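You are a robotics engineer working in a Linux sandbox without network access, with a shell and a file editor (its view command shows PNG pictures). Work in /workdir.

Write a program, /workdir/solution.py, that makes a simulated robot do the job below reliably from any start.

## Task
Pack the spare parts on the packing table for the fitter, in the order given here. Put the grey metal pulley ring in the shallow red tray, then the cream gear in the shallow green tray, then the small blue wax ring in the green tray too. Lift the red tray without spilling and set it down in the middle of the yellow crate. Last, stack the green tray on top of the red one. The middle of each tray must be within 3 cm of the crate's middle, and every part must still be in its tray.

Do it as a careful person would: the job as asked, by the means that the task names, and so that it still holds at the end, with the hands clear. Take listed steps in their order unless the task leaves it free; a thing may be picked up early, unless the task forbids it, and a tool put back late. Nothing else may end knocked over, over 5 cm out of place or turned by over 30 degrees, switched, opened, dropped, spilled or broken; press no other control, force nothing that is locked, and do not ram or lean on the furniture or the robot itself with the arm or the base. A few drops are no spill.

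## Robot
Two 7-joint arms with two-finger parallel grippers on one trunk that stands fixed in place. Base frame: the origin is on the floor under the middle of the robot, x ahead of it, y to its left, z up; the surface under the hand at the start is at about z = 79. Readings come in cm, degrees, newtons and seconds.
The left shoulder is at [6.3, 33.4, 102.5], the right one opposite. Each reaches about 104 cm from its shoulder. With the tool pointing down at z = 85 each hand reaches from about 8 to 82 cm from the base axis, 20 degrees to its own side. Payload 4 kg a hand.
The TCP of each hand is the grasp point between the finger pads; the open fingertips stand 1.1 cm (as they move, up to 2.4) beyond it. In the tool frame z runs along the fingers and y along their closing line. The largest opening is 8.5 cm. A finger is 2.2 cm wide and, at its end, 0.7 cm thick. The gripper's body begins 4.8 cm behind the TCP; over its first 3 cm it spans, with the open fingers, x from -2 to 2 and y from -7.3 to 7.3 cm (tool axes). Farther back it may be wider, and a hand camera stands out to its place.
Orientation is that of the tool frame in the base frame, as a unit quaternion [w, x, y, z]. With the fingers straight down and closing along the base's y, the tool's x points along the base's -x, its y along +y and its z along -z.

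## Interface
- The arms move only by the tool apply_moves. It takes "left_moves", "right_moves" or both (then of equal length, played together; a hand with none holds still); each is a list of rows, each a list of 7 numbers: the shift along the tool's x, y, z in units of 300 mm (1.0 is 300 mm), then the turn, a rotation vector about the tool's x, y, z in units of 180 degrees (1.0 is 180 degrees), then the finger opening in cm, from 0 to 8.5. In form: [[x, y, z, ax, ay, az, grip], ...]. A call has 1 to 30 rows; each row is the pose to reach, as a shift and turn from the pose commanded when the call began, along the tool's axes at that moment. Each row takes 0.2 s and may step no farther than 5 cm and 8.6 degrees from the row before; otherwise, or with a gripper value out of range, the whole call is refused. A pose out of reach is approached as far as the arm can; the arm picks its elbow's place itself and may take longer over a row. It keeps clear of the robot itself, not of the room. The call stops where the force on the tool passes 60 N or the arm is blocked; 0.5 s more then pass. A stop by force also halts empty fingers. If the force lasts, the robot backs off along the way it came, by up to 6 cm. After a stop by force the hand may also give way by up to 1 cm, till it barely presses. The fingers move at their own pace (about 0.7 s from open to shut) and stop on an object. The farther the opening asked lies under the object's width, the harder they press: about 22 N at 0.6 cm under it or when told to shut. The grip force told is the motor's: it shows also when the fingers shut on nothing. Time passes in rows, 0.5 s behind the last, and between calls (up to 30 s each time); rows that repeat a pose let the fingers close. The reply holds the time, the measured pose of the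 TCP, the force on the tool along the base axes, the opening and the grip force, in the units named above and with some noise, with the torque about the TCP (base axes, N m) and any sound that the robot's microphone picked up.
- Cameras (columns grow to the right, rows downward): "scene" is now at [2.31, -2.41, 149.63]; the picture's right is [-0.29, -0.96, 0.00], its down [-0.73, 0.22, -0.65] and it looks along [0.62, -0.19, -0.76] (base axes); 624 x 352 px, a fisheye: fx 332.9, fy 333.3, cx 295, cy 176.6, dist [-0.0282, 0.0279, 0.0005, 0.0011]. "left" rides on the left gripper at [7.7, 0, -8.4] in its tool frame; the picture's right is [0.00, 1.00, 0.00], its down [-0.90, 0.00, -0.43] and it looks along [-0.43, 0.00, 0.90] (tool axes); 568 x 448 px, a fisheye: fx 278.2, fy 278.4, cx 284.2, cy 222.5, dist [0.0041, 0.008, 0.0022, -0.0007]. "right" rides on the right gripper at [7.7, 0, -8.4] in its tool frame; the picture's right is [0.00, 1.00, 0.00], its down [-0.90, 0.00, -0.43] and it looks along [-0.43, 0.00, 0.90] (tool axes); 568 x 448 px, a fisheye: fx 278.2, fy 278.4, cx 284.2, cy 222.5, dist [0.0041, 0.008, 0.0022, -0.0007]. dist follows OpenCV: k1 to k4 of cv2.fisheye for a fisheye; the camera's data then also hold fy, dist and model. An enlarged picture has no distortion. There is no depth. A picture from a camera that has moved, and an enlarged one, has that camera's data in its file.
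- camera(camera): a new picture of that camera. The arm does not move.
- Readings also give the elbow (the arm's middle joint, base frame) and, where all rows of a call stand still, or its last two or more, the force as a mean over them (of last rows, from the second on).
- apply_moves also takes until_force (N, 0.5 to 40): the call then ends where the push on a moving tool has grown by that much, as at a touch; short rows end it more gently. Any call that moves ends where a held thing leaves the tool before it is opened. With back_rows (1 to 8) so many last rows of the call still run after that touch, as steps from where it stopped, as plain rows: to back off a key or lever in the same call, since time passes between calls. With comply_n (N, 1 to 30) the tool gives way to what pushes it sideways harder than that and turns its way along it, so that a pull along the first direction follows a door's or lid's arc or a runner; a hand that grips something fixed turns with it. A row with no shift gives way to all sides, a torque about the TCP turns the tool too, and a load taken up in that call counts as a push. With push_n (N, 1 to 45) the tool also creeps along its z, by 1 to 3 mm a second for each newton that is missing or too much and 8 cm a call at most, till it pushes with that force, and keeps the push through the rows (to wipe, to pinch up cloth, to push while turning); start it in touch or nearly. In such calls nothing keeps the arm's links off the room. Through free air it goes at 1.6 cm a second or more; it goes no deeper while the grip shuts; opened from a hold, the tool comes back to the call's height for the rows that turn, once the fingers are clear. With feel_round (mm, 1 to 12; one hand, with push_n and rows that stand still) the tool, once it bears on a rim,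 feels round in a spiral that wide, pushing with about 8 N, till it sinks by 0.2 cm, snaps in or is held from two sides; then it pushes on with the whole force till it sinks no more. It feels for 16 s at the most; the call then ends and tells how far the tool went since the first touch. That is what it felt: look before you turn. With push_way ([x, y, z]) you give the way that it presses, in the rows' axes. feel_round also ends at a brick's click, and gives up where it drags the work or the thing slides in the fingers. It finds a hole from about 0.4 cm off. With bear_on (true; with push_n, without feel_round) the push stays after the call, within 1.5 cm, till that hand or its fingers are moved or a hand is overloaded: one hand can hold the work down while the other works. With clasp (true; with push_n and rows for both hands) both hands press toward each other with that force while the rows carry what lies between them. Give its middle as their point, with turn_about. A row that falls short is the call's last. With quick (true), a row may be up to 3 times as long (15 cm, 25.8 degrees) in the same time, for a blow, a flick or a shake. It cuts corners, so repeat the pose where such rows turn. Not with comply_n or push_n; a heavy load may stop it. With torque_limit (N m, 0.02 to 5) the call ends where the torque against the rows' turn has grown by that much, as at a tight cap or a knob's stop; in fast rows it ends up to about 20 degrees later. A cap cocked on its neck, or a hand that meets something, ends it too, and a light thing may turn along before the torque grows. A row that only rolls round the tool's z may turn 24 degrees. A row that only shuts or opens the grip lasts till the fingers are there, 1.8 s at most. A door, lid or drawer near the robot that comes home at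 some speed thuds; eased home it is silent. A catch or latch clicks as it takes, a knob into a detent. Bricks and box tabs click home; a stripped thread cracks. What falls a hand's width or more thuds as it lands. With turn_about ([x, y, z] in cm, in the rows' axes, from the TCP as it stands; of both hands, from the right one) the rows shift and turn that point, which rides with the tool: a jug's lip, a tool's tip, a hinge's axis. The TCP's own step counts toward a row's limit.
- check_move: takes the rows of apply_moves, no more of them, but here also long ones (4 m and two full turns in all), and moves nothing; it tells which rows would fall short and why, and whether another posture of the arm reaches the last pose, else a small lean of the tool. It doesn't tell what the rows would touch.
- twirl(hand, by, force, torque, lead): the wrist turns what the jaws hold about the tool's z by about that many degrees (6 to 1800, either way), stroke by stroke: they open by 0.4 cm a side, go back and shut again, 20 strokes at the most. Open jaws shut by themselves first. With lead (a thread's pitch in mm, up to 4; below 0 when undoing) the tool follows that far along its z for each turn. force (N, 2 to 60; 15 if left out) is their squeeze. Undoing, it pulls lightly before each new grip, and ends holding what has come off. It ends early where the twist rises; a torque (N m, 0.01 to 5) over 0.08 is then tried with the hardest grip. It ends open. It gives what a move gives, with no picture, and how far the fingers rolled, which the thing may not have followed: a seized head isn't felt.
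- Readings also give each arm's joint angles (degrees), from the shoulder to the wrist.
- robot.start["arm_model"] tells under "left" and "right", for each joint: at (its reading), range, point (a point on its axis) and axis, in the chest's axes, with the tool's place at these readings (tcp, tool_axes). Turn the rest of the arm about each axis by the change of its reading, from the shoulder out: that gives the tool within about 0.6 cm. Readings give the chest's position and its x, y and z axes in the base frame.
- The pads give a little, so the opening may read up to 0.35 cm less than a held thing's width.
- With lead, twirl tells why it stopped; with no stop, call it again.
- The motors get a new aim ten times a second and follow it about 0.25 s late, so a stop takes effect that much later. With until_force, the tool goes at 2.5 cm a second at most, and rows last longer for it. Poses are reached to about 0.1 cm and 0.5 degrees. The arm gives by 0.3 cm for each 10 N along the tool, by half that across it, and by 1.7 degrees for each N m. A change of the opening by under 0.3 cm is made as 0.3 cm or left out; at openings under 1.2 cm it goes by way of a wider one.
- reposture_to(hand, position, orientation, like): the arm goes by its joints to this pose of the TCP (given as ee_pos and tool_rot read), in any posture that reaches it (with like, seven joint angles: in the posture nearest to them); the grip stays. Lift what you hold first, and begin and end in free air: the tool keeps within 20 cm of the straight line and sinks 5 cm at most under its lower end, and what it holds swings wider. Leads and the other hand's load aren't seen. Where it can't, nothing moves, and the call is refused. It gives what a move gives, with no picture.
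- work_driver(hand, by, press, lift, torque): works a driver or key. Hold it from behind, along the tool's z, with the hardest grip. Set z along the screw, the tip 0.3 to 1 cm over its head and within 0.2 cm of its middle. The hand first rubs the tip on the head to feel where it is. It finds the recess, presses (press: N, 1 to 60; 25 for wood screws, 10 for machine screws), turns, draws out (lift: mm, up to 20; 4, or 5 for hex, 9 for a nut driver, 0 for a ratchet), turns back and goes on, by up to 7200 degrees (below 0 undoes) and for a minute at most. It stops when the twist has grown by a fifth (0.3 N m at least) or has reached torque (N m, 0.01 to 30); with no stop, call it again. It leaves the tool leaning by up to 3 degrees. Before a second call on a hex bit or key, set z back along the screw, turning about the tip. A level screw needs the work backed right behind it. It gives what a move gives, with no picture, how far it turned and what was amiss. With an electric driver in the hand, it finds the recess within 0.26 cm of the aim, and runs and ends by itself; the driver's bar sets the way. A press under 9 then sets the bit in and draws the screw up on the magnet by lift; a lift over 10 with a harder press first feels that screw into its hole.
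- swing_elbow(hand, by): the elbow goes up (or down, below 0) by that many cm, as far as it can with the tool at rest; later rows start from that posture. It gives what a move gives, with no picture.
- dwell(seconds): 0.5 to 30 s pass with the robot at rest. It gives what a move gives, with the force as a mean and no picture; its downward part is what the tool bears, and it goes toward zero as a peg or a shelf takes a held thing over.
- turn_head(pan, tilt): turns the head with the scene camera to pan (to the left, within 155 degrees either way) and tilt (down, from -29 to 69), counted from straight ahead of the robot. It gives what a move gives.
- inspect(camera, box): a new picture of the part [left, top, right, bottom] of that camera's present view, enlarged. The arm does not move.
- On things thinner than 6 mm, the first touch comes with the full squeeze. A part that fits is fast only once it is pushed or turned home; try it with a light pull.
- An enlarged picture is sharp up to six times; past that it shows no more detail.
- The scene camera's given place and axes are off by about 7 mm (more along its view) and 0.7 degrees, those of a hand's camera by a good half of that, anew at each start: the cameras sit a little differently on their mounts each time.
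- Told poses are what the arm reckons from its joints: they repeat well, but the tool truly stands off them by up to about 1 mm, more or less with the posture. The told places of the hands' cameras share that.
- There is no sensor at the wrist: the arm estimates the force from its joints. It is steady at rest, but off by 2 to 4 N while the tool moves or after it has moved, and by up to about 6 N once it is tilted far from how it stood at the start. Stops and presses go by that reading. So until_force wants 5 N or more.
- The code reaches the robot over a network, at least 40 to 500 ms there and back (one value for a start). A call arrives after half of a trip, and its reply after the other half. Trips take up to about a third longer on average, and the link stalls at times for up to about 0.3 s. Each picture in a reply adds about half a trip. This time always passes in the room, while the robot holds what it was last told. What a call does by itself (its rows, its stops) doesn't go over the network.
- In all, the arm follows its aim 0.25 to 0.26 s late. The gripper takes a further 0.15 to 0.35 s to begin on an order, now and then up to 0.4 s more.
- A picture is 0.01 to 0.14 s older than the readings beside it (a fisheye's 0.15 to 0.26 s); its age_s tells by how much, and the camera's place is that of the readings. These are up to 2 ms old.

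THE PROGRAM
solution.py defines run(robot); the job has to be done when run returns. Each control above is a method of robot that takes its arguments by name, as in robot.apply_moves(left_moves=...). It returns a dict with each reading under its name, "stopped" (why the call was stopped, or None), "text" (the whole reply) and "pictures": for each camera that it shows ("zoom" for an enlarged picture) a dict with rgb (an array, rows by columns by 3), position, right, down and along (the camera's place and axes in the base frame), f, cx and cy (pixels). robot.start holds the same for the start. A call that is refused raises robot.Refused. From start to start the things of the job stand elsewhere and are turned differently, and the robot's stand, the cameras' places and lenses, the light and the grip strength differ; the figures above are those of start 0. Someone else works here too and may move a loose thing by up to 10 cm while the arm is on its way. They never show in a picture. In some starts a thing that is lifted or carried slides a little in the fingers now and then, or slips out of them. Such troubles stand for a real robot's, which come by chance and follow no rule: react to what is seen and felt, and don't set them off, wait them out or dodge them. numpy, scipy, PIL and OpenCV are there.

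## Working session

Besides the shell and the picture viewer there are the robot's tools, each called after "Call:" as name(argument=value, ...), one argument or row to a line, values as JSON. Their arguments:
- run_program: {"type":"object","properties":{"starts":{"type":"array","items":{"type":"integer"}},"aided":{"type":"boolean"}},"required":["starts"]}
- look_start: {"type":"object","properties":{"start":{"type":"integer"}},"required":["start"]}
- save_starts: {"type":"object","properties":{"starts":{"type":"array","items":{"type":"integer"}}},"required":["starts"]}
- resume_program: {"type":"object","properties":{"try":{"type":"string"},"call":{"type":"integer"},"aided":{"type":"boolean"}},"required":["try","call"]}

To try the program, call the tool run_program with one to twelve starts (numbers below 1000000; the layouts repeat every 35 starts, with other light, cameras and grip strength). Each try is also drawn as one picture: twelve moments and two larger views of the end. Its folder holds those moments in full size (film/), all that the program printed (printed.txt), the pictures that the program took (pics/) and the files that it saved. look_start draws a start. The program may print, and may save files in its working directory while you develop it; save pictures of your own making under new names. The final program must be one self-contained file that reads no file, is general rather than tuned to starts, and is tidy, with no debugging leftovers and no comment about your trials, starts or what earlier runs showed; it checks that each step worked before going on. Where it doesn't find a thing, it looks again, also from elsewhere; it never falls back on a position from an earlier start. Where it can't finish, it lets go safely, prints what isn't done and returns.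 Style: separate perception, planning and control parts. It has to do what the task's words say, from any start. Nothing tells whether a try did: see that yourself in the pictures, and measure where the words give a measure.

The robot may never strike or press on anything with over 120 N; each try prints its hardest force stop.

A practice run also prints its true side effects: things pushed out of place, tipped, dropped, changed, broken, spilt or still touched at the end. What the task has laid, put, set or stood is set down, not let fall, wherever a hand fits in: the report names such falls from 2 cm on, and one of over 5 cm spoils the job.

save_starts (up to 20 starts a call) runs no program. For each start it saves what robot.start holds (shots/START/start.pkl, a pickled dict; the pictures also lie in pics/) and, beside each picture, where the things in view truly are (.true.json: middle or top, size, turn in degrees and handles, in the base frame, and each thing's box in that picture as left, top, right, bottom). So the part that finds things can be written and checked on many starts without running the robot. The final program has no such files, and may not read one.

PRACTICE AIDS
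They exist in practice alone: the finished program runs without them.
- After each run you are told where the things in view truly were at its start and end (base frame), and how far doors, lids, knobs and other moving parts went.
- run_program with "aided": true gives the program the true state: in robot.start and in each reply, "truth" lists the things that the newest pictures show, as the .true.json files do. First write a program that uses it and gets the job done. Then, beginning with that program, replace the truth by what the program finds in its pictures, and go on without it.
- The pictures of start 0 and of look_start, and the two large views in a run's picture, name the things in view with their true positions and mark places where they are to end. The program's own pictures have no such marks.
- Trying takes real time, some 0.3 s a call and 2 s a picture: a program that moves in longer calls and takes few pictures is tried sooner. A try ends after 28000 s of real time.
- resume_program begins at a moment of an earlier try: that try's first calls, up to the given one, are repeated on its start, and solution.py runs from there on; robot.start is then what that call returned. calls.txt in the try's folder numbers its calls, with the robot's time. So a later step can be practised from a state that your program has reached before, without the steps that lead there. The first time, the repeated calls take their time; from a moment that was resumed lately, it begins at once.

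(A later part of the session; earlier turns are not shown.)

```bash
cd /workdir && grep -v '       sight' runs/009_start25/printed.txt | cut -c1-260 | head -230
```

```text
#1 turn_head {'pan': 0.0, 'tilt': 54.0}
#2 camera {'camera': 'scene'}
     spot yellow crate by scene: [44.02  5.84 80.16] h90.6 tilt0.0 ERR [ 0.32 -0.06  1.16] yaw -0.4 truetilt 0  cpu 0.1
     spot red tray by scene: [28.87 47.39 79.86] h89.3 tilt0.0 ERR [0.77 0.29 0.91] yaw -0.7 truetilt 0  cpu 0.0
     spot green tray by scene: [ 59.58 -46.05  79.85] h89.7 tilt0.0 ERR [ 1.18 -0.65  0.9 ] yaw -0.3 truetilt 0  cpu 0.0
#3 t6.6 L rows 22 -> [ 27.94  52.   106.  ] h-135 tilt0 roll 5 (model 4) w 8.53 gf 0 F [1.0, 0.5, 0.7]  
#4 t11.6 R rows 22 -> [ 52.39 -32.78 113.33] h-169 tilt0 roll -1 (model 11) w 8.53 gf 0 F [1.6, 1.3, -0.3]  
#5 t15.7 R rows 18 -> [ 59.19 -39.02 100.86] h102 tilt0 roll -86 (model -72) w 8.53 gf 0 F [1.6, 0.8, -1.1]  
#6 camera {'camera': 'right'}
#7 t19.4 R rows 14 -> [ 61.66 -47.55 107.87] h165 tilt0 roll -16 (model 0) w 8.53 gf 0 F [0.6, -0.7, 0.3]  
#8 camera {'camera': 'right'}
#9 t23.3 R rows 15 -> [ 55.32 -51.61 100.8 ] h-129 tilt0 roll 42 (model 72) w 8.53 gf 0 F [0.9, 0.9, 0.5]  
#10 camera {'camera': 'right'}
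#11 t28.0 R rows 19 -> [ 27.96 -52.1  106.02] h135 tilt0 roll 11 (model -4) w 8.53 gf 0 F [1.7, 0.9, 1.3]  
#12 camera {'camera': 'scene'}
#13 t31.3 L rows 12 -> [ 28.86  40.34 100.96] h-88 tilt0 roll 72 (model 74) w 8.53 gf 0 F [0.2, 0.5, 0.5]  
#14 camera {'camera': 'left'}
#15 t35.0 L rows 14 -> [ 31.    48.32 107.93] h-149 tilt0 roll 0 (model 0) w 8.53 gf 0 F [1.0, 1.2, 1.0]  
#16 camera {'camera': 'left'}
#17 t38.7 L rows 14 -> [ 24.01  52.22 100.87] h153 tilt0 roll -73 (model -74) w 8.53 gf 0 F [-1.0, 0.4, -0.4]  
#18 camera {'camera': 'left'}
     calibrate OK cpu 0.7
       mount scene [ 0.45  0.44  0.86 -0.4  -0.33 -0.22]
       mount left [ 0.03  0.45 -0.27 -0.2   0.24  0.03]
       mount right [-0.12 -0.2   0.29 -0.3   0.15 -0.18]
        green tray [ 58.4  -45.37  79.  ] ERR [-0.    0.03  0.05] yaw 0.1 truetilt 0
        red tray [28.12 47.12 79.  ] ERR [0.02 0.02 0.05] yaw -0.0 truetilt 0
        yellow crate [43.68  5.85 79.  ] ERR [-0.02 -0.05  0.  ] yaw 0.0 truetilt 0
       medians [('r', 'g', 0.16), ('r', 'g', 0.12), ('r', 'g', 0.15), ('s', 'y', 0.17), ('s', 'r', 0.27), ('s', 'g', 0.47), ('l', 'y', 0.51), ('l', 'r', 0.09), ('l', 'r', 0.21), ('l', 'r', 0.12)]
     spot pulley ring by scene: [91.6 28.  79. ] h-0.0 tilt0.0 ERR [0.7 0.1 0. ] truetilt 0 [0.49] cpu 0.2
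     spot gear by scene: [ 81.05 -32.65  79.  ] h-0.0 tilt0.0 ERR [ 0.25 -0.25  0.  ] truetilt 0 [0.74] cpu 0.2
     spot wax ring by scene: [ 35.1 -21.   79. ] h-0.0 tilt0.0 ERR [-0.2 -0.1  0. ] truetilt 0 [0.67] cpu 0.2
#19 t45.3 L rows 22 -> [80.22 28.62 93.68] h177 tilt35 roll -10 (model 0) w 8.53 gf 0 F [-1.1, 0.2, -1.6]  
#20 camera {'camera': 'left'}
     spot pulley ring by left: [90.91 27.91 79.  ] h-0.0 tilt0.0 ERR [0.01 0.01 0.  ] truetilt 0 [0.6, 0.6, 0.55] cpu 0.2
     plan pulley ring: left at [90.73 27.91 80.94] h180 tilt30 open 8.5 room 2.3 clutter 6666 cpu 0.1
#21 t48.2 L rows 9 -> [90.76 27.88 85.92] h180 tilt30 roll -0 (model 4) w 8.53 gf 0 F [-1.0, 0.2, -1.0]  
#22 camera {'camera': 'left'}
     spot pulley ring by left: [90.86 27.87 79.  ] h-0.0 tilt0.0 ERR [-0.04 -0.03  0.  ] truetilt 0 [0.59, 0.59, 0.51] cpu 0.1
#23 t51.2 L rows 11 G -> [90.66 27.89 80.95] h180 tilt30 roll -1 (model 4) w 8.53 gf 0 F [-2.3, 0.0, -1.1]  
#24 t52.9 L rows 1 -> [90.68 27.86 81.04] h-180 tilt30 roll -1 (model 4) w 7.96 gf 37 F [-2.7, -0.2, -1.2]  
#25 t59.5 L rows 30 -> [31.74 48.82 95.85] h-39 tilt30 roll 101 (model 132) w 7.96 gf 36 F [0.4, 1.1, -1.2]  
#26 t61.7 L rows 8 -> [28.19 47.03 87.82] h-30 tilt30 roll 104 (model 140) w 7.96 gf 37 F [0.0, 1.3, -0.3]  
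#27 camera {'camera': 'left'}
     spot red tray by left: [28.11 47.06 79.  ] h89.9 tilt0.0 ERR [ 0.01 -0.04  0.05] yaw -0.1 truetilt 0  cpu 0.0
#28 t63.2 L rows 4 -> [28.25 46.92 84.37] h-30 tilt30 roll 103 (model 140) w 7.96 gf 36 F [-1.1, 0.8, 0.2]  
#29 t65.6 L rows 10 G -> [28.3  47.03 81.42] h-30 tilt30 roll 102 (model 140) w 7.96 gf 36 F [-1.1, 2.6, 2.8] STOP 
#30 t66.6 L rows 1 -> [28.29 47.03 81.42] h-30 tilt30 roll 102 (model 140) w 8.53 gf 0 F [-2.2, 1.6, 1.6]  
#31 t72.1 L rows 25 -> [26.57 45.97 98.41] h-147 tilt0 roll 23 (model 0) w 8.53 gf 0 F [-0.1, 0.1, 1.0]  
#32 camera {'camera': 'left'}
     spot pulley ring by left: [28.1  47.11 79.4 ] h-0.0 tilt0.0 ERR [-0.    0.01  0.  ] truetilt 0 [0.82, 0.82, 0.82, 0.8] cpu 0.3
#33 t74.7 L rows 8 -> [ 27.99  51.99 105.98] h-135 tilt0 roll 22 (model 4) w 8.53 gf 0 F [0.5, 0.0, 0.1]  
#34 t79.7 R rows 22 -> [ 73.01 -32.63  96.29] h-180 tilt21 roll -28 (model 0) w 8.53 gf 0 F [1.4, 0.3, -1.5]  
#35 camera {'camera': 'right'}
     spot gear by right: [ 80.72 -32.44  79.  ] h-0.0 tilt0.0 ERR [-0.08 -0.04  0.  ] truetilt 0 [0.91, 0.88, 0.9] cpu 0.1
     plan gear: right at [ 80.31 -32.85  81.38] h-135 tilt40 open 8.5 room 2.0 clutter 6729 cpu 0.2
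#36 t83.5 R rows 14 -> [ 80.31 -32.87  86.41] h-135 tilt40 roll 31 (model 58) w 8.53 gf 0 F [1.9, 0.6, -0.5]  
#37 camera {'camera': 'right'}
     spot gear by right: [ 80.82 -32.39  79.  ] h-0.0 tilt0.0 ERR [0.02 0.01 0.  ] truetilt 0 [0.83, 0.83, 0.84] cpu 0.1
#38 t86.7 R rows 12 G -> [ 80.46 -32.73  81.35] h-135 tilt40 roll 32 (model 58) w 8.53 gf 0 F [3.3, 0.9, -0.2]  
#39 t88.5 R rows 1 -> [ 80.47 -32.77  81.37] h-135 tilt40 roll 32 (model 58) w 6.32 gf 37 F [3.3, 0.9, 0.0]  
#40 t93.6 R rows 22 -> [ 57.8  -42.49  88.43] h-165 tilt40 roll -16 (model 39) w 6.32 gf 37 F [1.6, 1.7, -0.8]  
#41 camera {'camera': 'right'}
     spot green tray by right: [ 58.39 -45.42  79.  ] h90.1 tilt0.0 ERR [-0.01 -0.02  0.05] yaw 0.1 truetilt 0  cpu 0.0
#42 t95.1 R rows 4 -> [ 57.85 -42.57  84.81] h-165 tilt40 roll -11 (model 39) w 6.32 gf 36 F [2.2, 1.0, -1.3]  
#43 t97.7 R rows 10 G -> [ 57.89 -42.55  81.78] h-165 tilt40 roll -2 (model 40) w 6.32 gf 36 F [0.4, 0.4, -0.7] STOP 
#44 t99.0 R rows 1 -> [ 57.79 -42.52  81.78] h-165 tilt40 roll -2 (model 40) w 8.53 gf 0 F [1.0, 0.2, -1.4]  
#45 t102.6 R rows 15 -> [ 56.63 -42.09  98.59] h170 tilt0 roll -24 (model -0) w 8.53 gf 0 F [1.5, 0.8, -1.0]  
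#46 camera {'camera': 'right'}
     spot gear by right: [ 58.34 -42.46  79.4 ] h-0.0 tilt0.0 ERR [ 0.04 -0.06  0.  ] truetilt 0 [0.91, 0.92, 0.91, 0.91] cpu 0.2
#47 t106.4 R rows 14 -> [ 33.19 -21.8   97.64] h-158 tilt0 roll -19 (model -0) w 8.53 gf 0 F [1.2, 1.2, -2.0]  
#48 camera {'camera': 'right'}
     spot wax ring by right: [ 35.29 -20.94  79.  ] h-0.0 tilt0.0 ERR [-0.01 -0.04  0.  ] truetilt 0 [0.77, 0.77, 0.73] cpu 0.1
     plan wax ring: right at [ 35.4  -21.14  81.7 ] h120 tilt10 open 6.2 room 2.7 clutter 6777 cpu 0.2
#49 t111.1 R rows 18 -> [ 35.39 -21.1   86.66] h120 tilt10 roll -90 (model -73) w 6.19 gf 0 F [3.1, 0.8, -1.4]  
#50 camera {'camera': 'right'}
     spot wax ring by right: [ 35.19 -20.95  79.  ] h-0.0 tilt0.0 ERR [-0.11 -0.05  0.  ] truetilt 0 [0.77, 0.77, 0.76] cpu 0.1
#51 t114.0 R rows 11 G -> [ 35.34 -21.14  81.65] h120 tilt10 roll -96 (model -73) w 6.19 gf 0 F [-0.3, 0.8, -2.4]  
#52 t115.4 R rows 1 -> [ 35.28 -21.19  81.72] h120 tilt10 roll -95 (model -73) w 3.95 gf 37 F [0.1, -0.1, -2.7]  
#53 t120.2 R rows 21 -> [ 58.41 -49.56  88.7 ] h90 tilt10 roll -80 (model -67) w 3.95 gf 37 F [1.3, 1.4, -0.9]  
#54 camera {'camera': 'right'}
     spot green tray by right: [ 58.3  -45.42  79.  ] h90.1 tilt0.0 ERR [-0.1  -0.02  0.05] yaw 0.1 truetilt 0  cpu 0.1
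#55 t121.7 R rows 4 -> [ 58.34 -49.49  85.04] h90 tilt10 roll -82 (model -67) w 3.95 gf 37 F [1.4, 0.8, -0.8]  
#56 t124.1 R rows 9 G -> [ 58.31 -49.57  82.11] h90 tilt10 roll -82 (model -67) w 3.95 gf 37 F [0.2, -0.8, 0.0] STOP 
#57 t125.4 R rows 1 -> [ 58.31 -49.57  82.11] h90 tilt10 roll -82 (model -67) w 6.24 gf 0 F [0.4, -0.8, -0.3]  
#58 t129.6 R rows 18 -> [ 56.34 -48.83  98.03] h163 tilt0 roll -24 (model -0) w 6.24 gf 0 F [1.7, -1.3, -1.4]  
#59 camera {'camera': 'right'}
     spot wax ring by right: [ 58.3  -49.36  79.4 ] h-0.0 tilt0.0 ERR [-0.    0.04  0.  ] truetilt 0 [0.91, 0.9, 0.91, 0.92] cpu 0.2
#60 t133.4 R rows 14 -> [ 28.02 -51.95 105.85] h135 tilt0 roll 9 (model -4) w 6.24 gf 0 F [1.2, 0.6, 0.6]  
#61 t135.6 L rows 8 -> [26.42 46.02 99.46] h-147 tilt0 roll 24 (model 0) w 8.53 gf 0 F [-1.4, 0.1, -0.1]  
#62 camera {'camera': 'left'}
     spot red tray by left: [28.12 47.1  79.  ] h90.0 tilt0.0 ERR [0.02 0.   0.05] yaw 0.0 truetilt 0  cpu 0.1
     spot pulley ring by left: [28.08 47.15 79.4 ] h-0.0 tilt0.0 ERR [-0.02  0.05  0.  ] truetilt 0 [0.82, 0.82, 0.82, 0.79] cpu 0.2
     plan red tray: left at [28.12 57.3  82.3 ] h-180 tilt0 open 3.0 room 9.1 clutter 6774 cpu 0.0
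#63 t139.0 L rows 12 -> [28.16 57.22 87.34] h180 tilt0 roll -1 (model -48) w 3.04 gf 0 F [-0.8, 1.2, 0.5]  
#64 camera {'camera': 'left'}
     spot red tray by left: [28.15 47.15 79.  ] h90.0 tilt0.0 ERR [0.05 0.05 0.05] yaw -0.0 truetilt 0  cpu 0.1
#65 t142.3 L rows 12 G -> [28.19 57.38 82.27] h180 tilt0 roll 6 (model -48) w 3.04 gf 0 F [-0.9, 1.6, 0.7]  
#66 t143.5 L rows 1 -> [28.18 57.38 82.28] h180 tilt1 roll 6 (model -48) w 1.17 gf 37 F [1.3, 1.6, 1.6]  
#67 t150.1 L rows 30 -> [41.17 16.06 95.44] h-179 tilt0 roll 54 (model 27) w 1.20 gf 36 F [-1.1, 0.9, -2.4]  
#68 t151.4 L rows 4 -> [39.26 11.43 95.5 ] h-179 tilt0 roll 61 (model 34) w 1.20 gf 37 F [-0.8, 1.4, -1.6]  
#69 camera {'camera': 'left'}
#70 camera {'camera': 'scene'}
     in hand red tray: shift [-0.03 -0.01 -0.05] turn [ 1.65 -0.46 -0.03] tilt 2.0 ERR [-0.01 -0.    0.07] yaw 0.1 truetilt 2 scores [(np.float64(0.95), [8, 6, 8, 15]), (np.float64(0.72), [4, 16, 8, 14])]
     spot yellow crate by left: NOT SEEN  cpu 0.0
     spot yellow crate by scene: [43.68  5.86 79.  ] h90.9 tilt0.0 ERR [-0.02 -0.04  0.  ] yaw -0.1 truetilt 0  cpu 0.0
#71 t153.6 L rows 6 -> [43.47 16.09 95.75] h-179 tilt2 roll 52 (model 24) w 1.20 gf 37 F [-1.2, 0.6, -3.3]  
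#72 t155.5 L rows 7 -> [43.57 15.99 85.61] h-179 tilt2 roll 61 (model 25) w 1.20 gf 37 F [-0.9, 0.3, -1.1]  
#73 t157.9 L rows 9 G -> [43.56 16.07 82.7 ] h-180 tilt2 roll 62 (model 23) w 1.20 gf 37 F [-1.2, 0.1, -2.4] STOP 
#74 t159.1 L rows 1 -> [43.57 16.07 82.71] h-180 tilt2 roll 62 (model 23) w 2.96 gf 0 F [-0.5, 0.3, 0.3]  
#75 t162.4 L rows 14 -> [42.02  6.98 99.8 ] h144 tilt0 roll 31 (model 0) w 2.96 gf 0 F [0.0, 0.2, -0.3]  
#76 camera {'camera': 'left'}
     spot red tray by left: [43.64  5.86 79.4 ] h90.5 tilt0.0 ERR [ 0.04 -0.04  0.05] yaw 0.5 truetilt 0  cpu 0.1
     spot pulley ring by left: [43.57  5.93 79.8 ] h-0.0 tilt0.0 ERR [-0.03  0.03  0.  ] truetilt 0 [0.77, 0.76, 0.77, 0.75] cpu 0.2
#77 t167.7 L rows 21 -> [ 28.    52.   105.99] h-135 tilt0 roll 25 (model 4) w 2.96 gf 0 F [-0.3, 0.2, -0.3]  
#78 t171.0 R rows 14 -> [ 56.29 -44.97  99.45] h167 tilt0 roll -25 (model 0) w 6.19 gf 0 F [1.4, -0.8, -0.5]  
#79 camera {'camera': 'right'}
     spot green tray by right: [ 58.33 -45.33  79.  ] h90.1 tilt0.0 ERR [-0.07  0.07  0.05] yaw 0.1 truetilt 0  cpu 0.1
     spot gear by right: [ 58.24 -42.35  79.4 ] h-0.0 tilt0.0 ERR [-0.06  0.05  0.  ] truetilt 0 [0.9, 0.91, 0.88, 0.91] cpu 0.2
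     spot wax ring by right: [ 58.24 -49.3   79.4 ] h-0.0 tilt0.0 ERR [-0.06  0.1   0.  ] truetilt 0 [0.91, 0.9, 0.91, 0.93] cpu 0.2
     plan green tray: right at [ 58.34 -55.53  82.3 ] h-180 tilt0 open 3.0 room 8.0 clutter 7073 cpu 0.0
#80 t174.2 R rows 10 -> [ 58.43 -55.51  87.28] h180 tilt0 roll -6 (model 23) w 3.04 gf 0 F [2.2, -0.1, -1.1]  
#81 camera {'camera': 'right'}
     spot green tray by right: [ 58.42 -45.49  79.  ] h90.1 tilt0.0 ERR [ 0.02 -0.09  0.05] yaw 0.1 truetilt 0  cpu 0.0
#82 t177.2 R rows 11 G -> [ 58.43 -55.69  82.34] h-180 tilt0 roll -7 (model 24) w 3.04 gf 0 F [1.2, 0.7, -1.8]  
#83 t178.5 R rows 1 -> [ 58.44 -55.69  82.36] h-180 tilt0 roll -7 (model 24) w 1.20 gf 37 F [1.3, -0.1, -0.7]  
#84 t185.1 R rows 30 -> [ 49.92 -10.31  95.48] h-180 tilt0 roll -54 (model -27) w 1.17 gf 37 F [2.5, 0.1, -2.6]  
#85 t186.7 R rows 9 -> [43.27 -3.29 95.35] h-180 tilt0 roll -83 (model -38) w 1.17 gf 36 F [3.8, 1.3, -3.2]  ['right hand out of reach, approached as far as the arm can: row 5 (row 5: joint 1 at its end (1 is at the shoulder); short by 1.2 cm and 0.0 degrees)'
green tray: the right arm fell short of a pose
#86 t187.4 R rows 1 -> [43.26 -3.31 95.37] h-180 tilt0 roll -83 (model -38) w 1.17 gf 37 F [3.4, 0.9, -3.0]  
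#87 t194.0 R rows 30 -> [ 58.52 -55.65  91.47] h-180 tilt0 roll -16 (model 23) w 1.20 gf 37 F [0.5, 1.3, -1.7]  
#88 t195.3 R rows 4 -> [ 58.47 -55.69  87.35] h-180 tilt0 roll -18 (model 24) w 1.20 gf 37 F [0.8, 2.0, -2.0]  
#89 t198.8 R rows 14 G -> [ 58.42 -55.7   82.33] h-180 tilt1 roll -19 (model 24) w 1.17 gf 36 F [0.3, 0.8, -0.7] STOP 
#90 t200.1 R rows 1 -> [ 58.43 -55.65  82.31] h-180 tilt0 roll -20 (model 24) w 2.96 gf 0 F [0.7, 0.9, -1.4]  
#91 t203.1 R rows 12 -> [ 56.55 -45.03  99.55] h166 tilt0 roll -42 (model -0) w 2.96 gf 0 F [0.5, 1.2, -1.4]  
#92 camera {'camera': 'right'}
     spot green tray by right: [ 58.37 -45.46  79.  ] h90.3 tilt0.0 ERR [-0.03  0.04  0.05] yaw 0.3 truetilt 0  cpu 0.1
     spot gear by right: [ 58.1  -42.41  79.4 ] h-0.0 tilt0.0 ERR [ 0.   -0.01  0.  ] truetilt 0 [0.92, 0.89, 0.92, 0.91] cpu 0.2
     spot wax ring by right: [ 58.25 -49.36  79.4 ] h-0.0 tilt0.0 ERR [-0.05  0.04  0.  ] truetilt 0 [0.9, 0.88, 0.9, 0.92] cpu 0.2
     plan green tray: right at [ 58.43 -55.66  82.3 ] h-180 tilt0 open 3.0 room 7.9 clutter 7108 cpu 0.0
#93 t206.4 R rows 10 -> [ 58.43 -55.64  87.25] h-180 tilt0 roll -18 (model 24) w 2.96 gf 0 F [0.7, 0.0, -1.2]  
#94 camera {'camera': 'right'}
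     spot green tray by right: [ 58.43 -45.58  79.  ] h90.3 tilt0.0 ERR [ 0.03 -0.08  0.05] yaw 0.3 truetilt 0  cpu 0.1
#95 t209.4 R rows 11 G -> [ 58.48 -55.76  82.23] h-180 tilt0 roll -20 (model 24) w 2.96 gf 0 F [1.9, 0.8, -1.1]  
#96 t210.5 R rows 1 -> [ 58.48 -55.77  82.37] h-180 tilt0 roll -19 (model 24) w 1.17 gf 37 F [2.2, 0.6, 0.1]  
#97 t217.1 R rows 30 -> [ 50.15 -10.35  95.55] h-180 tilt0 roll -71 (model -27) w 1.17 gf 37 F [0.8, 0.7, -2.0]  
#98 t218.6 R rows 9 -> [43.51 -3.26 95.56] h-180 tilt0 roll -82 (model -38) w 1.17 gf 37 F [1.2, 0.3, -1.9]  ['right hand out of reach, approached as far as the arm can: row 5 (row 5: joint 1 at its end (1 is at the shoulder); short by 1.3 cm and 0.0 degrees)'
green tray: the right arm fell short of a pose
#99 t219.4 R rows 1 -> [43.52 -3.29 95.53] h-180 tilt0 roll -82 (model -38) w 1.17 gf 37 F [1.1, 0.3, -1.8]  
#100 t226.0 R rows 30 -> [ 58.5  -55.78  91.47] h-180 tilt0 roll -16 (model 24) w 1.20 gf 37 F [1.9, 0.2, -3.0]  
#101 t227.3 R rows 4 -> [ 58.59 -55.81  87.37] h-180 tilt0 roll -18 (model 24) w 1.20 gf 37 F [1.5, 0.7, -2.6]  
#102 t230.7 R rows 14 G -> [ 58.41 -55.76  82.36] h-180 tilt1 roll -19 (model 24) w 1.17 gf 36 F [0.9, 0.2, 0.0] STOP 
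#103 t232.1 R rows 1 -> [ 58.43 -55.73  82.4 ] h-180 tilt0 roll -19 (model 24) w 2.96 gf 0 F [1.1, 0.8, -0.3]  
#104 t235.0 R rows 12 -> [ 56.51 -44.96  99.45] h167 tilt1 roll -41 (model -0) w 2.96 gf 0 F [0.7, 0.2, -0.3]  
#105 camera {'camera': 'right'}
     spot green tray by right: [ 58.28 -45.51  79.  ] h90.6 tilt0.0 ERR [-0.02  0.09  0.05] yaw 0.6 truetilt 0  cpu 0.1
     spot gear by right: [ 57.96 -42.42  79.4 ] h-0.0 tilt0.0 ERR [-0.04  0.08  0.  ] truetilt 0 [0.91, 0.9, 0.92, 0.91] cpu 0.2
     spot wax ring by right: [ 58.21 -49.37  79.4 ] h-0.0 tilt0.0 ERR [0.01 0.03 0.  ] truetilt 0 [0.88, 0.89, 0.88, 0.93] cpu 0.2
     plan green tray: right at [ 58.39 -55.71  82.3 ] h-179 tilt0 open 3.0 room 7.9 clutter 7108 cpu 0.0
#106 t238.2 R rows 10 -> [ 58.39 -55.67  87.22] h-179 tilt1 roll -17 (model 24) w 2.96 gf 0 F [2.2, 1.4, 0.7]  
#107 camera {'camera': 'right'}
     spot green tray by right: [ 58.31 -45.65  79.  ] h90.6 tilt0.0 ERR [ 0.01 -0.05  0.05] yaw 0.6 truetilt 0  cpu 0.1
#108 t241.1 R rows 11 G -> [ 58.37 -55.92  82.26] h-179 tilt0 roll -19 (model 24) w 2.96 gf 0 F [2.5, -0.7, 0.3]  
#109 t242.5 R rows 1 -> [ 58.38 -55.91  82.29] h-179 tilt0 roll -19 (model 24) w 1.17 gf 37 F [3.1, -0.8, 0.4]  
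#110 t249.1 R rows 30 -> [ 50.23 -10.23  95.31] h-180 tilt0 roll -71 (model -27) w 1.17 gf 36 F [0.9, 0.3, -3.2]  
#111 t250.6 R rows 9 -> [44.35 -3.62 95.3 ] h-180 tilt0 roll -81 (model -37) w 1.17 gf 37 F [0.9, 0.4, -1.6]  ['right hand out of reach, approached as far as the arm can: row 5 (row 5: joint 1 at its end (1 is at the shoulder); short by 2.1 cm and 0.0 degrees)
green tray: the right arm fell short of a pose
#112 t251.4 R rows 1 -> [44.37 -3.65 95.29] h-180 tilt0 roll -81 (model -37) w 1.17 gf 37 F [1.0, 0.4, -1.5]  
#113 t257.9 R rows 30 -> [ 58.29 -55.89  91.3 ] h-180 tilt0 roll -16 (model 24) w 1.17 gf 37 F [2.1, 2.5, -3.1]  
#114 t259.3 R rows 4 -> [ 58.26 -55.93  87.28] h-180 tilt0 roll -17 (model 24) w 1.17 gf 37 F [1.7, 0.5, -1.5]  
#115 t262.6 R rows 13 G -> [ 58.39 -55.77  82.27] h-180 tilt1 roll -18 (model 24) w 1.17 gf 37 F [1.3, -1.3, 0.3] STOP 
#116 t263.7 R rows 1 -> [ 58.39 -55.73  82.26] h-180 tilt0 roll -19 (model 24) w 2.96 gf 0 F [1.5, 0.5, -0.5]  
#117 t266.7 R rows 12 -> [ 56.3  -45.13  99.53] h167 tilt0 roll -40 (model 0) w 2.96 gf 0 F [2.3, 0.3, -0.8]  
#118 camera {'camera': 'right'}
     spot green tray by right: [ 58.31 -45.52  79.  ] h90.5 tilt0.0 ERR [0.01 0.08 0.05] yaw 0.5 truetilt 0  cpu 0.1
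     spot gear by right: [ 58.   -42.37  79.4 ] h-0.0 tilt0.0 ERR [0.   0.03 0.  ] truetilt 0 [0.91, 0.92, 0.9, 0.91] cpu 0.2
     spot wax ring by right: [ 58.2  -49.32  79.4 ] h-0.0 tilt0.0 ERR [0.   0.08 0.  ] truetilt 0 [0.91, 0.9, 0.91, 0.93] cpu 0.2
     plan green tray: right at [ 58.39 -55.72  82.3 ] h-180 tilt0 open 3.0 room 7.9 clutter 7108 cpu 0.0
#119 t269.8 R rows 10 -> [ 58.35 -55.77  87.25] h-180 tilt0 roll -17 (model 24) w 2.96 gf 0 F [1.2, 0.4, -1.8]  
#120 camera {'camera': 'right'}
     spot green tray by right: [ 58.35 -45.67  79.  ] h90.5 tilt0.0 ERR [ 0.05 -0.07  0.05] yaw 0.5 truetilt 0  cpu 0.1
#121 t272.8 R rows 11 G -> [ 58.49 -55.86  82.31] h-179 tilt1 roll -19 (model 24) w 2.96 gf 0 F [0.9, 0.2, -1.0]  
#122 t274.2 R rows 1 -> [ 58.49 -55.85  82.33] h-179 tilt0 roll -18 (model 24) w 1.20 gf 37 F [1.0, 0.2, -0.8]  
#123 t280.7 R rows 30 -> [ 49.93 -10.21  95.47] h-179 tilt0 roll -70 (model -27) w 1.17 gf 37 F [1.2, 0.7, -2.2]  
#124 t282.3 R rows 9 -> [43.71 -3.43 95.43] h-179 tilt0 roll -82 (model -38) w 1.17 gf 36 F [2.3, -0.8, -3.4]  ['right hand out of reach, approached as far as the arm can: row 5 (row 5: joint 1 at its end (1 is at the shoulder); short by 1.7 cm and 0.0 degrees
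green tray: the right arm fell short of a pose
#125 t283.0 R rows 1 -> [43.72 -3.46 95.46] h-179 tilt0 roll -82 (model -38) w 1.17 gf 37 F [2.4, -0.8, -3.3]  
#126 t289.6 R rows 30 -> [ 58.32 -55.89  91.45] h-180 tilt0 roll -16 (model 24) w 1.20 gf 36 F [1.3, 0.8, -1.5]  
#127 t291.0 R rows 4 -> [ 58.36 -55.93  87.28] h-180 tilt0 roll -17 (model 24) w 1.20 gf 37 F [2.2, 0.3, 0.3]  
#128 t294.3 R rows 13 G -> [ 58.44 -55.87  82.32] h-179 tilt1 roll -18 (model 25) w 1.17 gf 37 F [1.0, 0.0, -0.1] STOP 
#129 t295.6 R rows 1 -> [ 58.44 -55.84  82.32] h-179 tilt0 roll -19 (model 24) w 2.96 gf 0 F [0.8, 0.4, 0.5]  
#130 t298.6 R rows 12 -> [ 56.34 -45.13  99.47] h166 tilt0 roll -41 (model -0) w 2.96 gf 0 F [0.2, 1.2, -2.3]  
#131 camera {'camera': 'right'}
     spot green tray by right: [ 58.22 -45.58  79.  ] h90.9 tilt0.0 ERR [0.02 0.12 0.05] yaw -0.1 truetilt 0  cpu 0.1
     spot gear by right: [ 57.87 -42.44  79.4 ] h-0.0 tilt0.0 ERR [-0.03  0.06  0.  ] truetilt 0 [0.89, 0.89, 0.9, 0.9] cpu 0.2
     spot wax ring by right: [ 58.12 -49.39  79.4 ] h-0.0 tilt0.0 ERR [-0.08  0.11  0.  ] truetilt 0 [0.9, 0.91, 0.9, 0.92] cpu 0.2
     plan green tray: right at [ 58.38 -55.78  82.3 ] h-179 tilt0 open 3.0 room 7.9 clutter 7108 cpu 0.0
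#132 t301.7 R rows 10 -> [ 58.32 -55.78  87.26] h-179 tilt0 roll -17 (model 24) w 2.96 gf 0 F [2.4, 1.9, -0.2]  
#133 camera {'camera': 'right'}
     spot green tray by right: [ 58.26 -45.75  79.  ] h90.9 tilt0.0 ERR [ 0.06 -0.05  0.05] yaw -0.1 truetilt 0  cpu 0.1
#134 t304.7 R rows 11 G -> [ 58.43 -56.01  82.36] h-179 tilt0 roll -19 (model 24) w 2.96 gf 0 F [2.0, 0.7, -0.7]  
#135 t306.0 R rows 1 -> [ 58.41 -56.01  82.27] h-179 tilt0 roll -18 (model 25) w 1.17 gf 37 F [1.5, 0.6, -0.9]  
#136 t312.6 R rows 30 -> [ 50.16 -10.29  95.49] h-179 tilt0 roll -70 (model -27) w 1.17 gf 37 F [1.5, -0.7, -2.5]  
#137 t314.2 R rows 9 -> [43.98 -3.6  95.48] h-179 tilt0 roll -81 (model -37) w 1.17 gf 37 F [2.8, 1.4, -2.3]  ['right hand out of reach, approached as far as the arm can: row 5 (row 5: joint 1 at its end (1 is at the shoulder); short by 1.8 cm and 0.0 degrees)
green tray: the right arm fell short of a pose
#138 t314.9 R rows 1 -> [44.01 -3.61 95.46] h-179 tilt0 roll -81 (model -37) w 1.17 gf 37 F [2.8, 1.4, -2.3]  
#139 t321.5 R rows 30 -> [ 58.29 -55.96  91.33] h-179 tilt0 roll -15 (model 24) w 1.17 gf 37 F [1.6, 0.9, -3.3]  
#140 t322.9 R rows 4 -> [ 58.29 -55.87  87.27] h-179 tilt0 roll -17 (model 24) w 1.17 gf 37 F [1.5, -0.1, -2.9]  
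#141 t326.1 R rows 13 G -> [ 58.34 -55.96  82.29] h-179 tilt1 roll -18 (model 25) w 1.17 gf 37 F [0.7, 0.3, 0.2] STOP 
#142 t327.2 R rows 1 -> [ 58.34 -55.93  82.28] h-179 tilt0 roll -18 (model 25) w 2.96 gf 0 F [1.3, 0.5, 0.7]  
#143 t330.2 R rows 12 -> [ 56.3  -45.33  99.53] h166 tilt0 roll -41 (model -0) w 2.96 gf 0 F [2.5, 0.2, -1.5]  
#144 camera {'camera': 'right'}
     spot green tray by right: [ 58.12 -45.72  79.  ] h91.3 tilt0.0 ERR [0.02 0.08 0.05] yaw 0.3 truetilt 0  cpu 0.1
     spot gear by right: [ 57.72 -42.55  79.4 ] h-0.0 tilt0.0 ERR [0.02 0.05 0.  ] truetilt 0 [0.9, 0.9, 0.91, 0.91] cpu 0.2
     spot wax ring by right: [ 58.07 -49.45  79.4 ] h-0.0 tilt0.0 ERR [-0.03  0.05  0.  ] truetilt 0 [0.9, 0.91, 0.9, 0.92] cpu 0.2
     plan green tray: right at [ 58.35 -55.92  82.3 ] h-179 tilt0 open 3.0 room 7.9 clutter 7112 cpu 0.0
#145 t333.3 R rows 10 -> [ 58.38 -55.88  87.27] h-179 tilt0 roll -16 (model 25) w 2.96 gf 0 F [1.9, 0.8, -0.3]  
#146 camera {'camera': 'right'}
     spot green tray by right: [ 58.15 -45.85  79.  ] h91.3 tilt0.0 ERR [ 0.05 -0.05  0.05] yaw 0.3 truetilt 0  cpu 0.1
#147 t336.3 R rows 11 G -> [ 58.39 -56.02  82.27] h-179 tilt0 roll -18 (model 25) w 2.96 gf 0 F [0.6, 0.5, -0.8]  
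#148 t337.7 R rows 1 -> [ 58.39 -56.02  82.37] h-179 tilt0 roll -18 (model 25) w 1.17 gf 37 F [0.2, 0.6, -0.8]  
#149 t344.2 R rows 30 -> [ 50.1  -10.36  95.52] h-179 tilt0 roll -70 (model -26) w 1.17 gf 37 F [1.3, 0.3, -2.0]  
#150 t345.8 R rows 9 -> [43.62 -3.41 95.5 ] h-180 tilt0 roll -82 (model -38) w 1.17 gf 37 F [1.5, -1.0, -1.8]  ['right hand out of reach, approached as far as the arm can: row 5 (row 5: joint 1 at its end (1 is at the shoulder); short by 1.5 cm and 0.0 degrees
green tray: the right arm fell short of a pose
#151 t346.5 R rows 1 -> [43.65 -3.42 95.5 ] h-180 tilt0 roll -82 (model -38) w 1.17 gf 37 F [1.6, -1.0, -1.9]  
#152 t353.1 R rows 30 -> [ 58.36 -56.03  91.54] h-179 tilt0 roll -15 (model 25) w 1.20 gf 37 F [0.6, -0.2, -0.9]  
#153 t354.4 R rows 4 -> [ 58.35 -56.01  87.36] h-179 tilt0 roll -17 (model 25) w 1.20 gf 37 F [0.0, 1.2, -1.2]  
#154 t357.9 R rows 14 G -> [ 58.4  -56.13  82.35] h-178 tilt1 roll -17 (model 26) w 1.17 gf 37 F [1.1, -0.8, -0.6] STOP 
#155 t359.2 R rows 1 -> [ 58.42 -56.08  82.32] h-179 tilt0 roll -18 (model 25) w 2.96 gf 0 F [1.4, -1.7, -0.5]  
#156 t362.2 R rows 12 -> [ 56.19 -45.38  99.53] h166 tilt0 roll -41 (model 0) w 2.96 gf 0 F [2.3, -0.1, -1.6]  
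```

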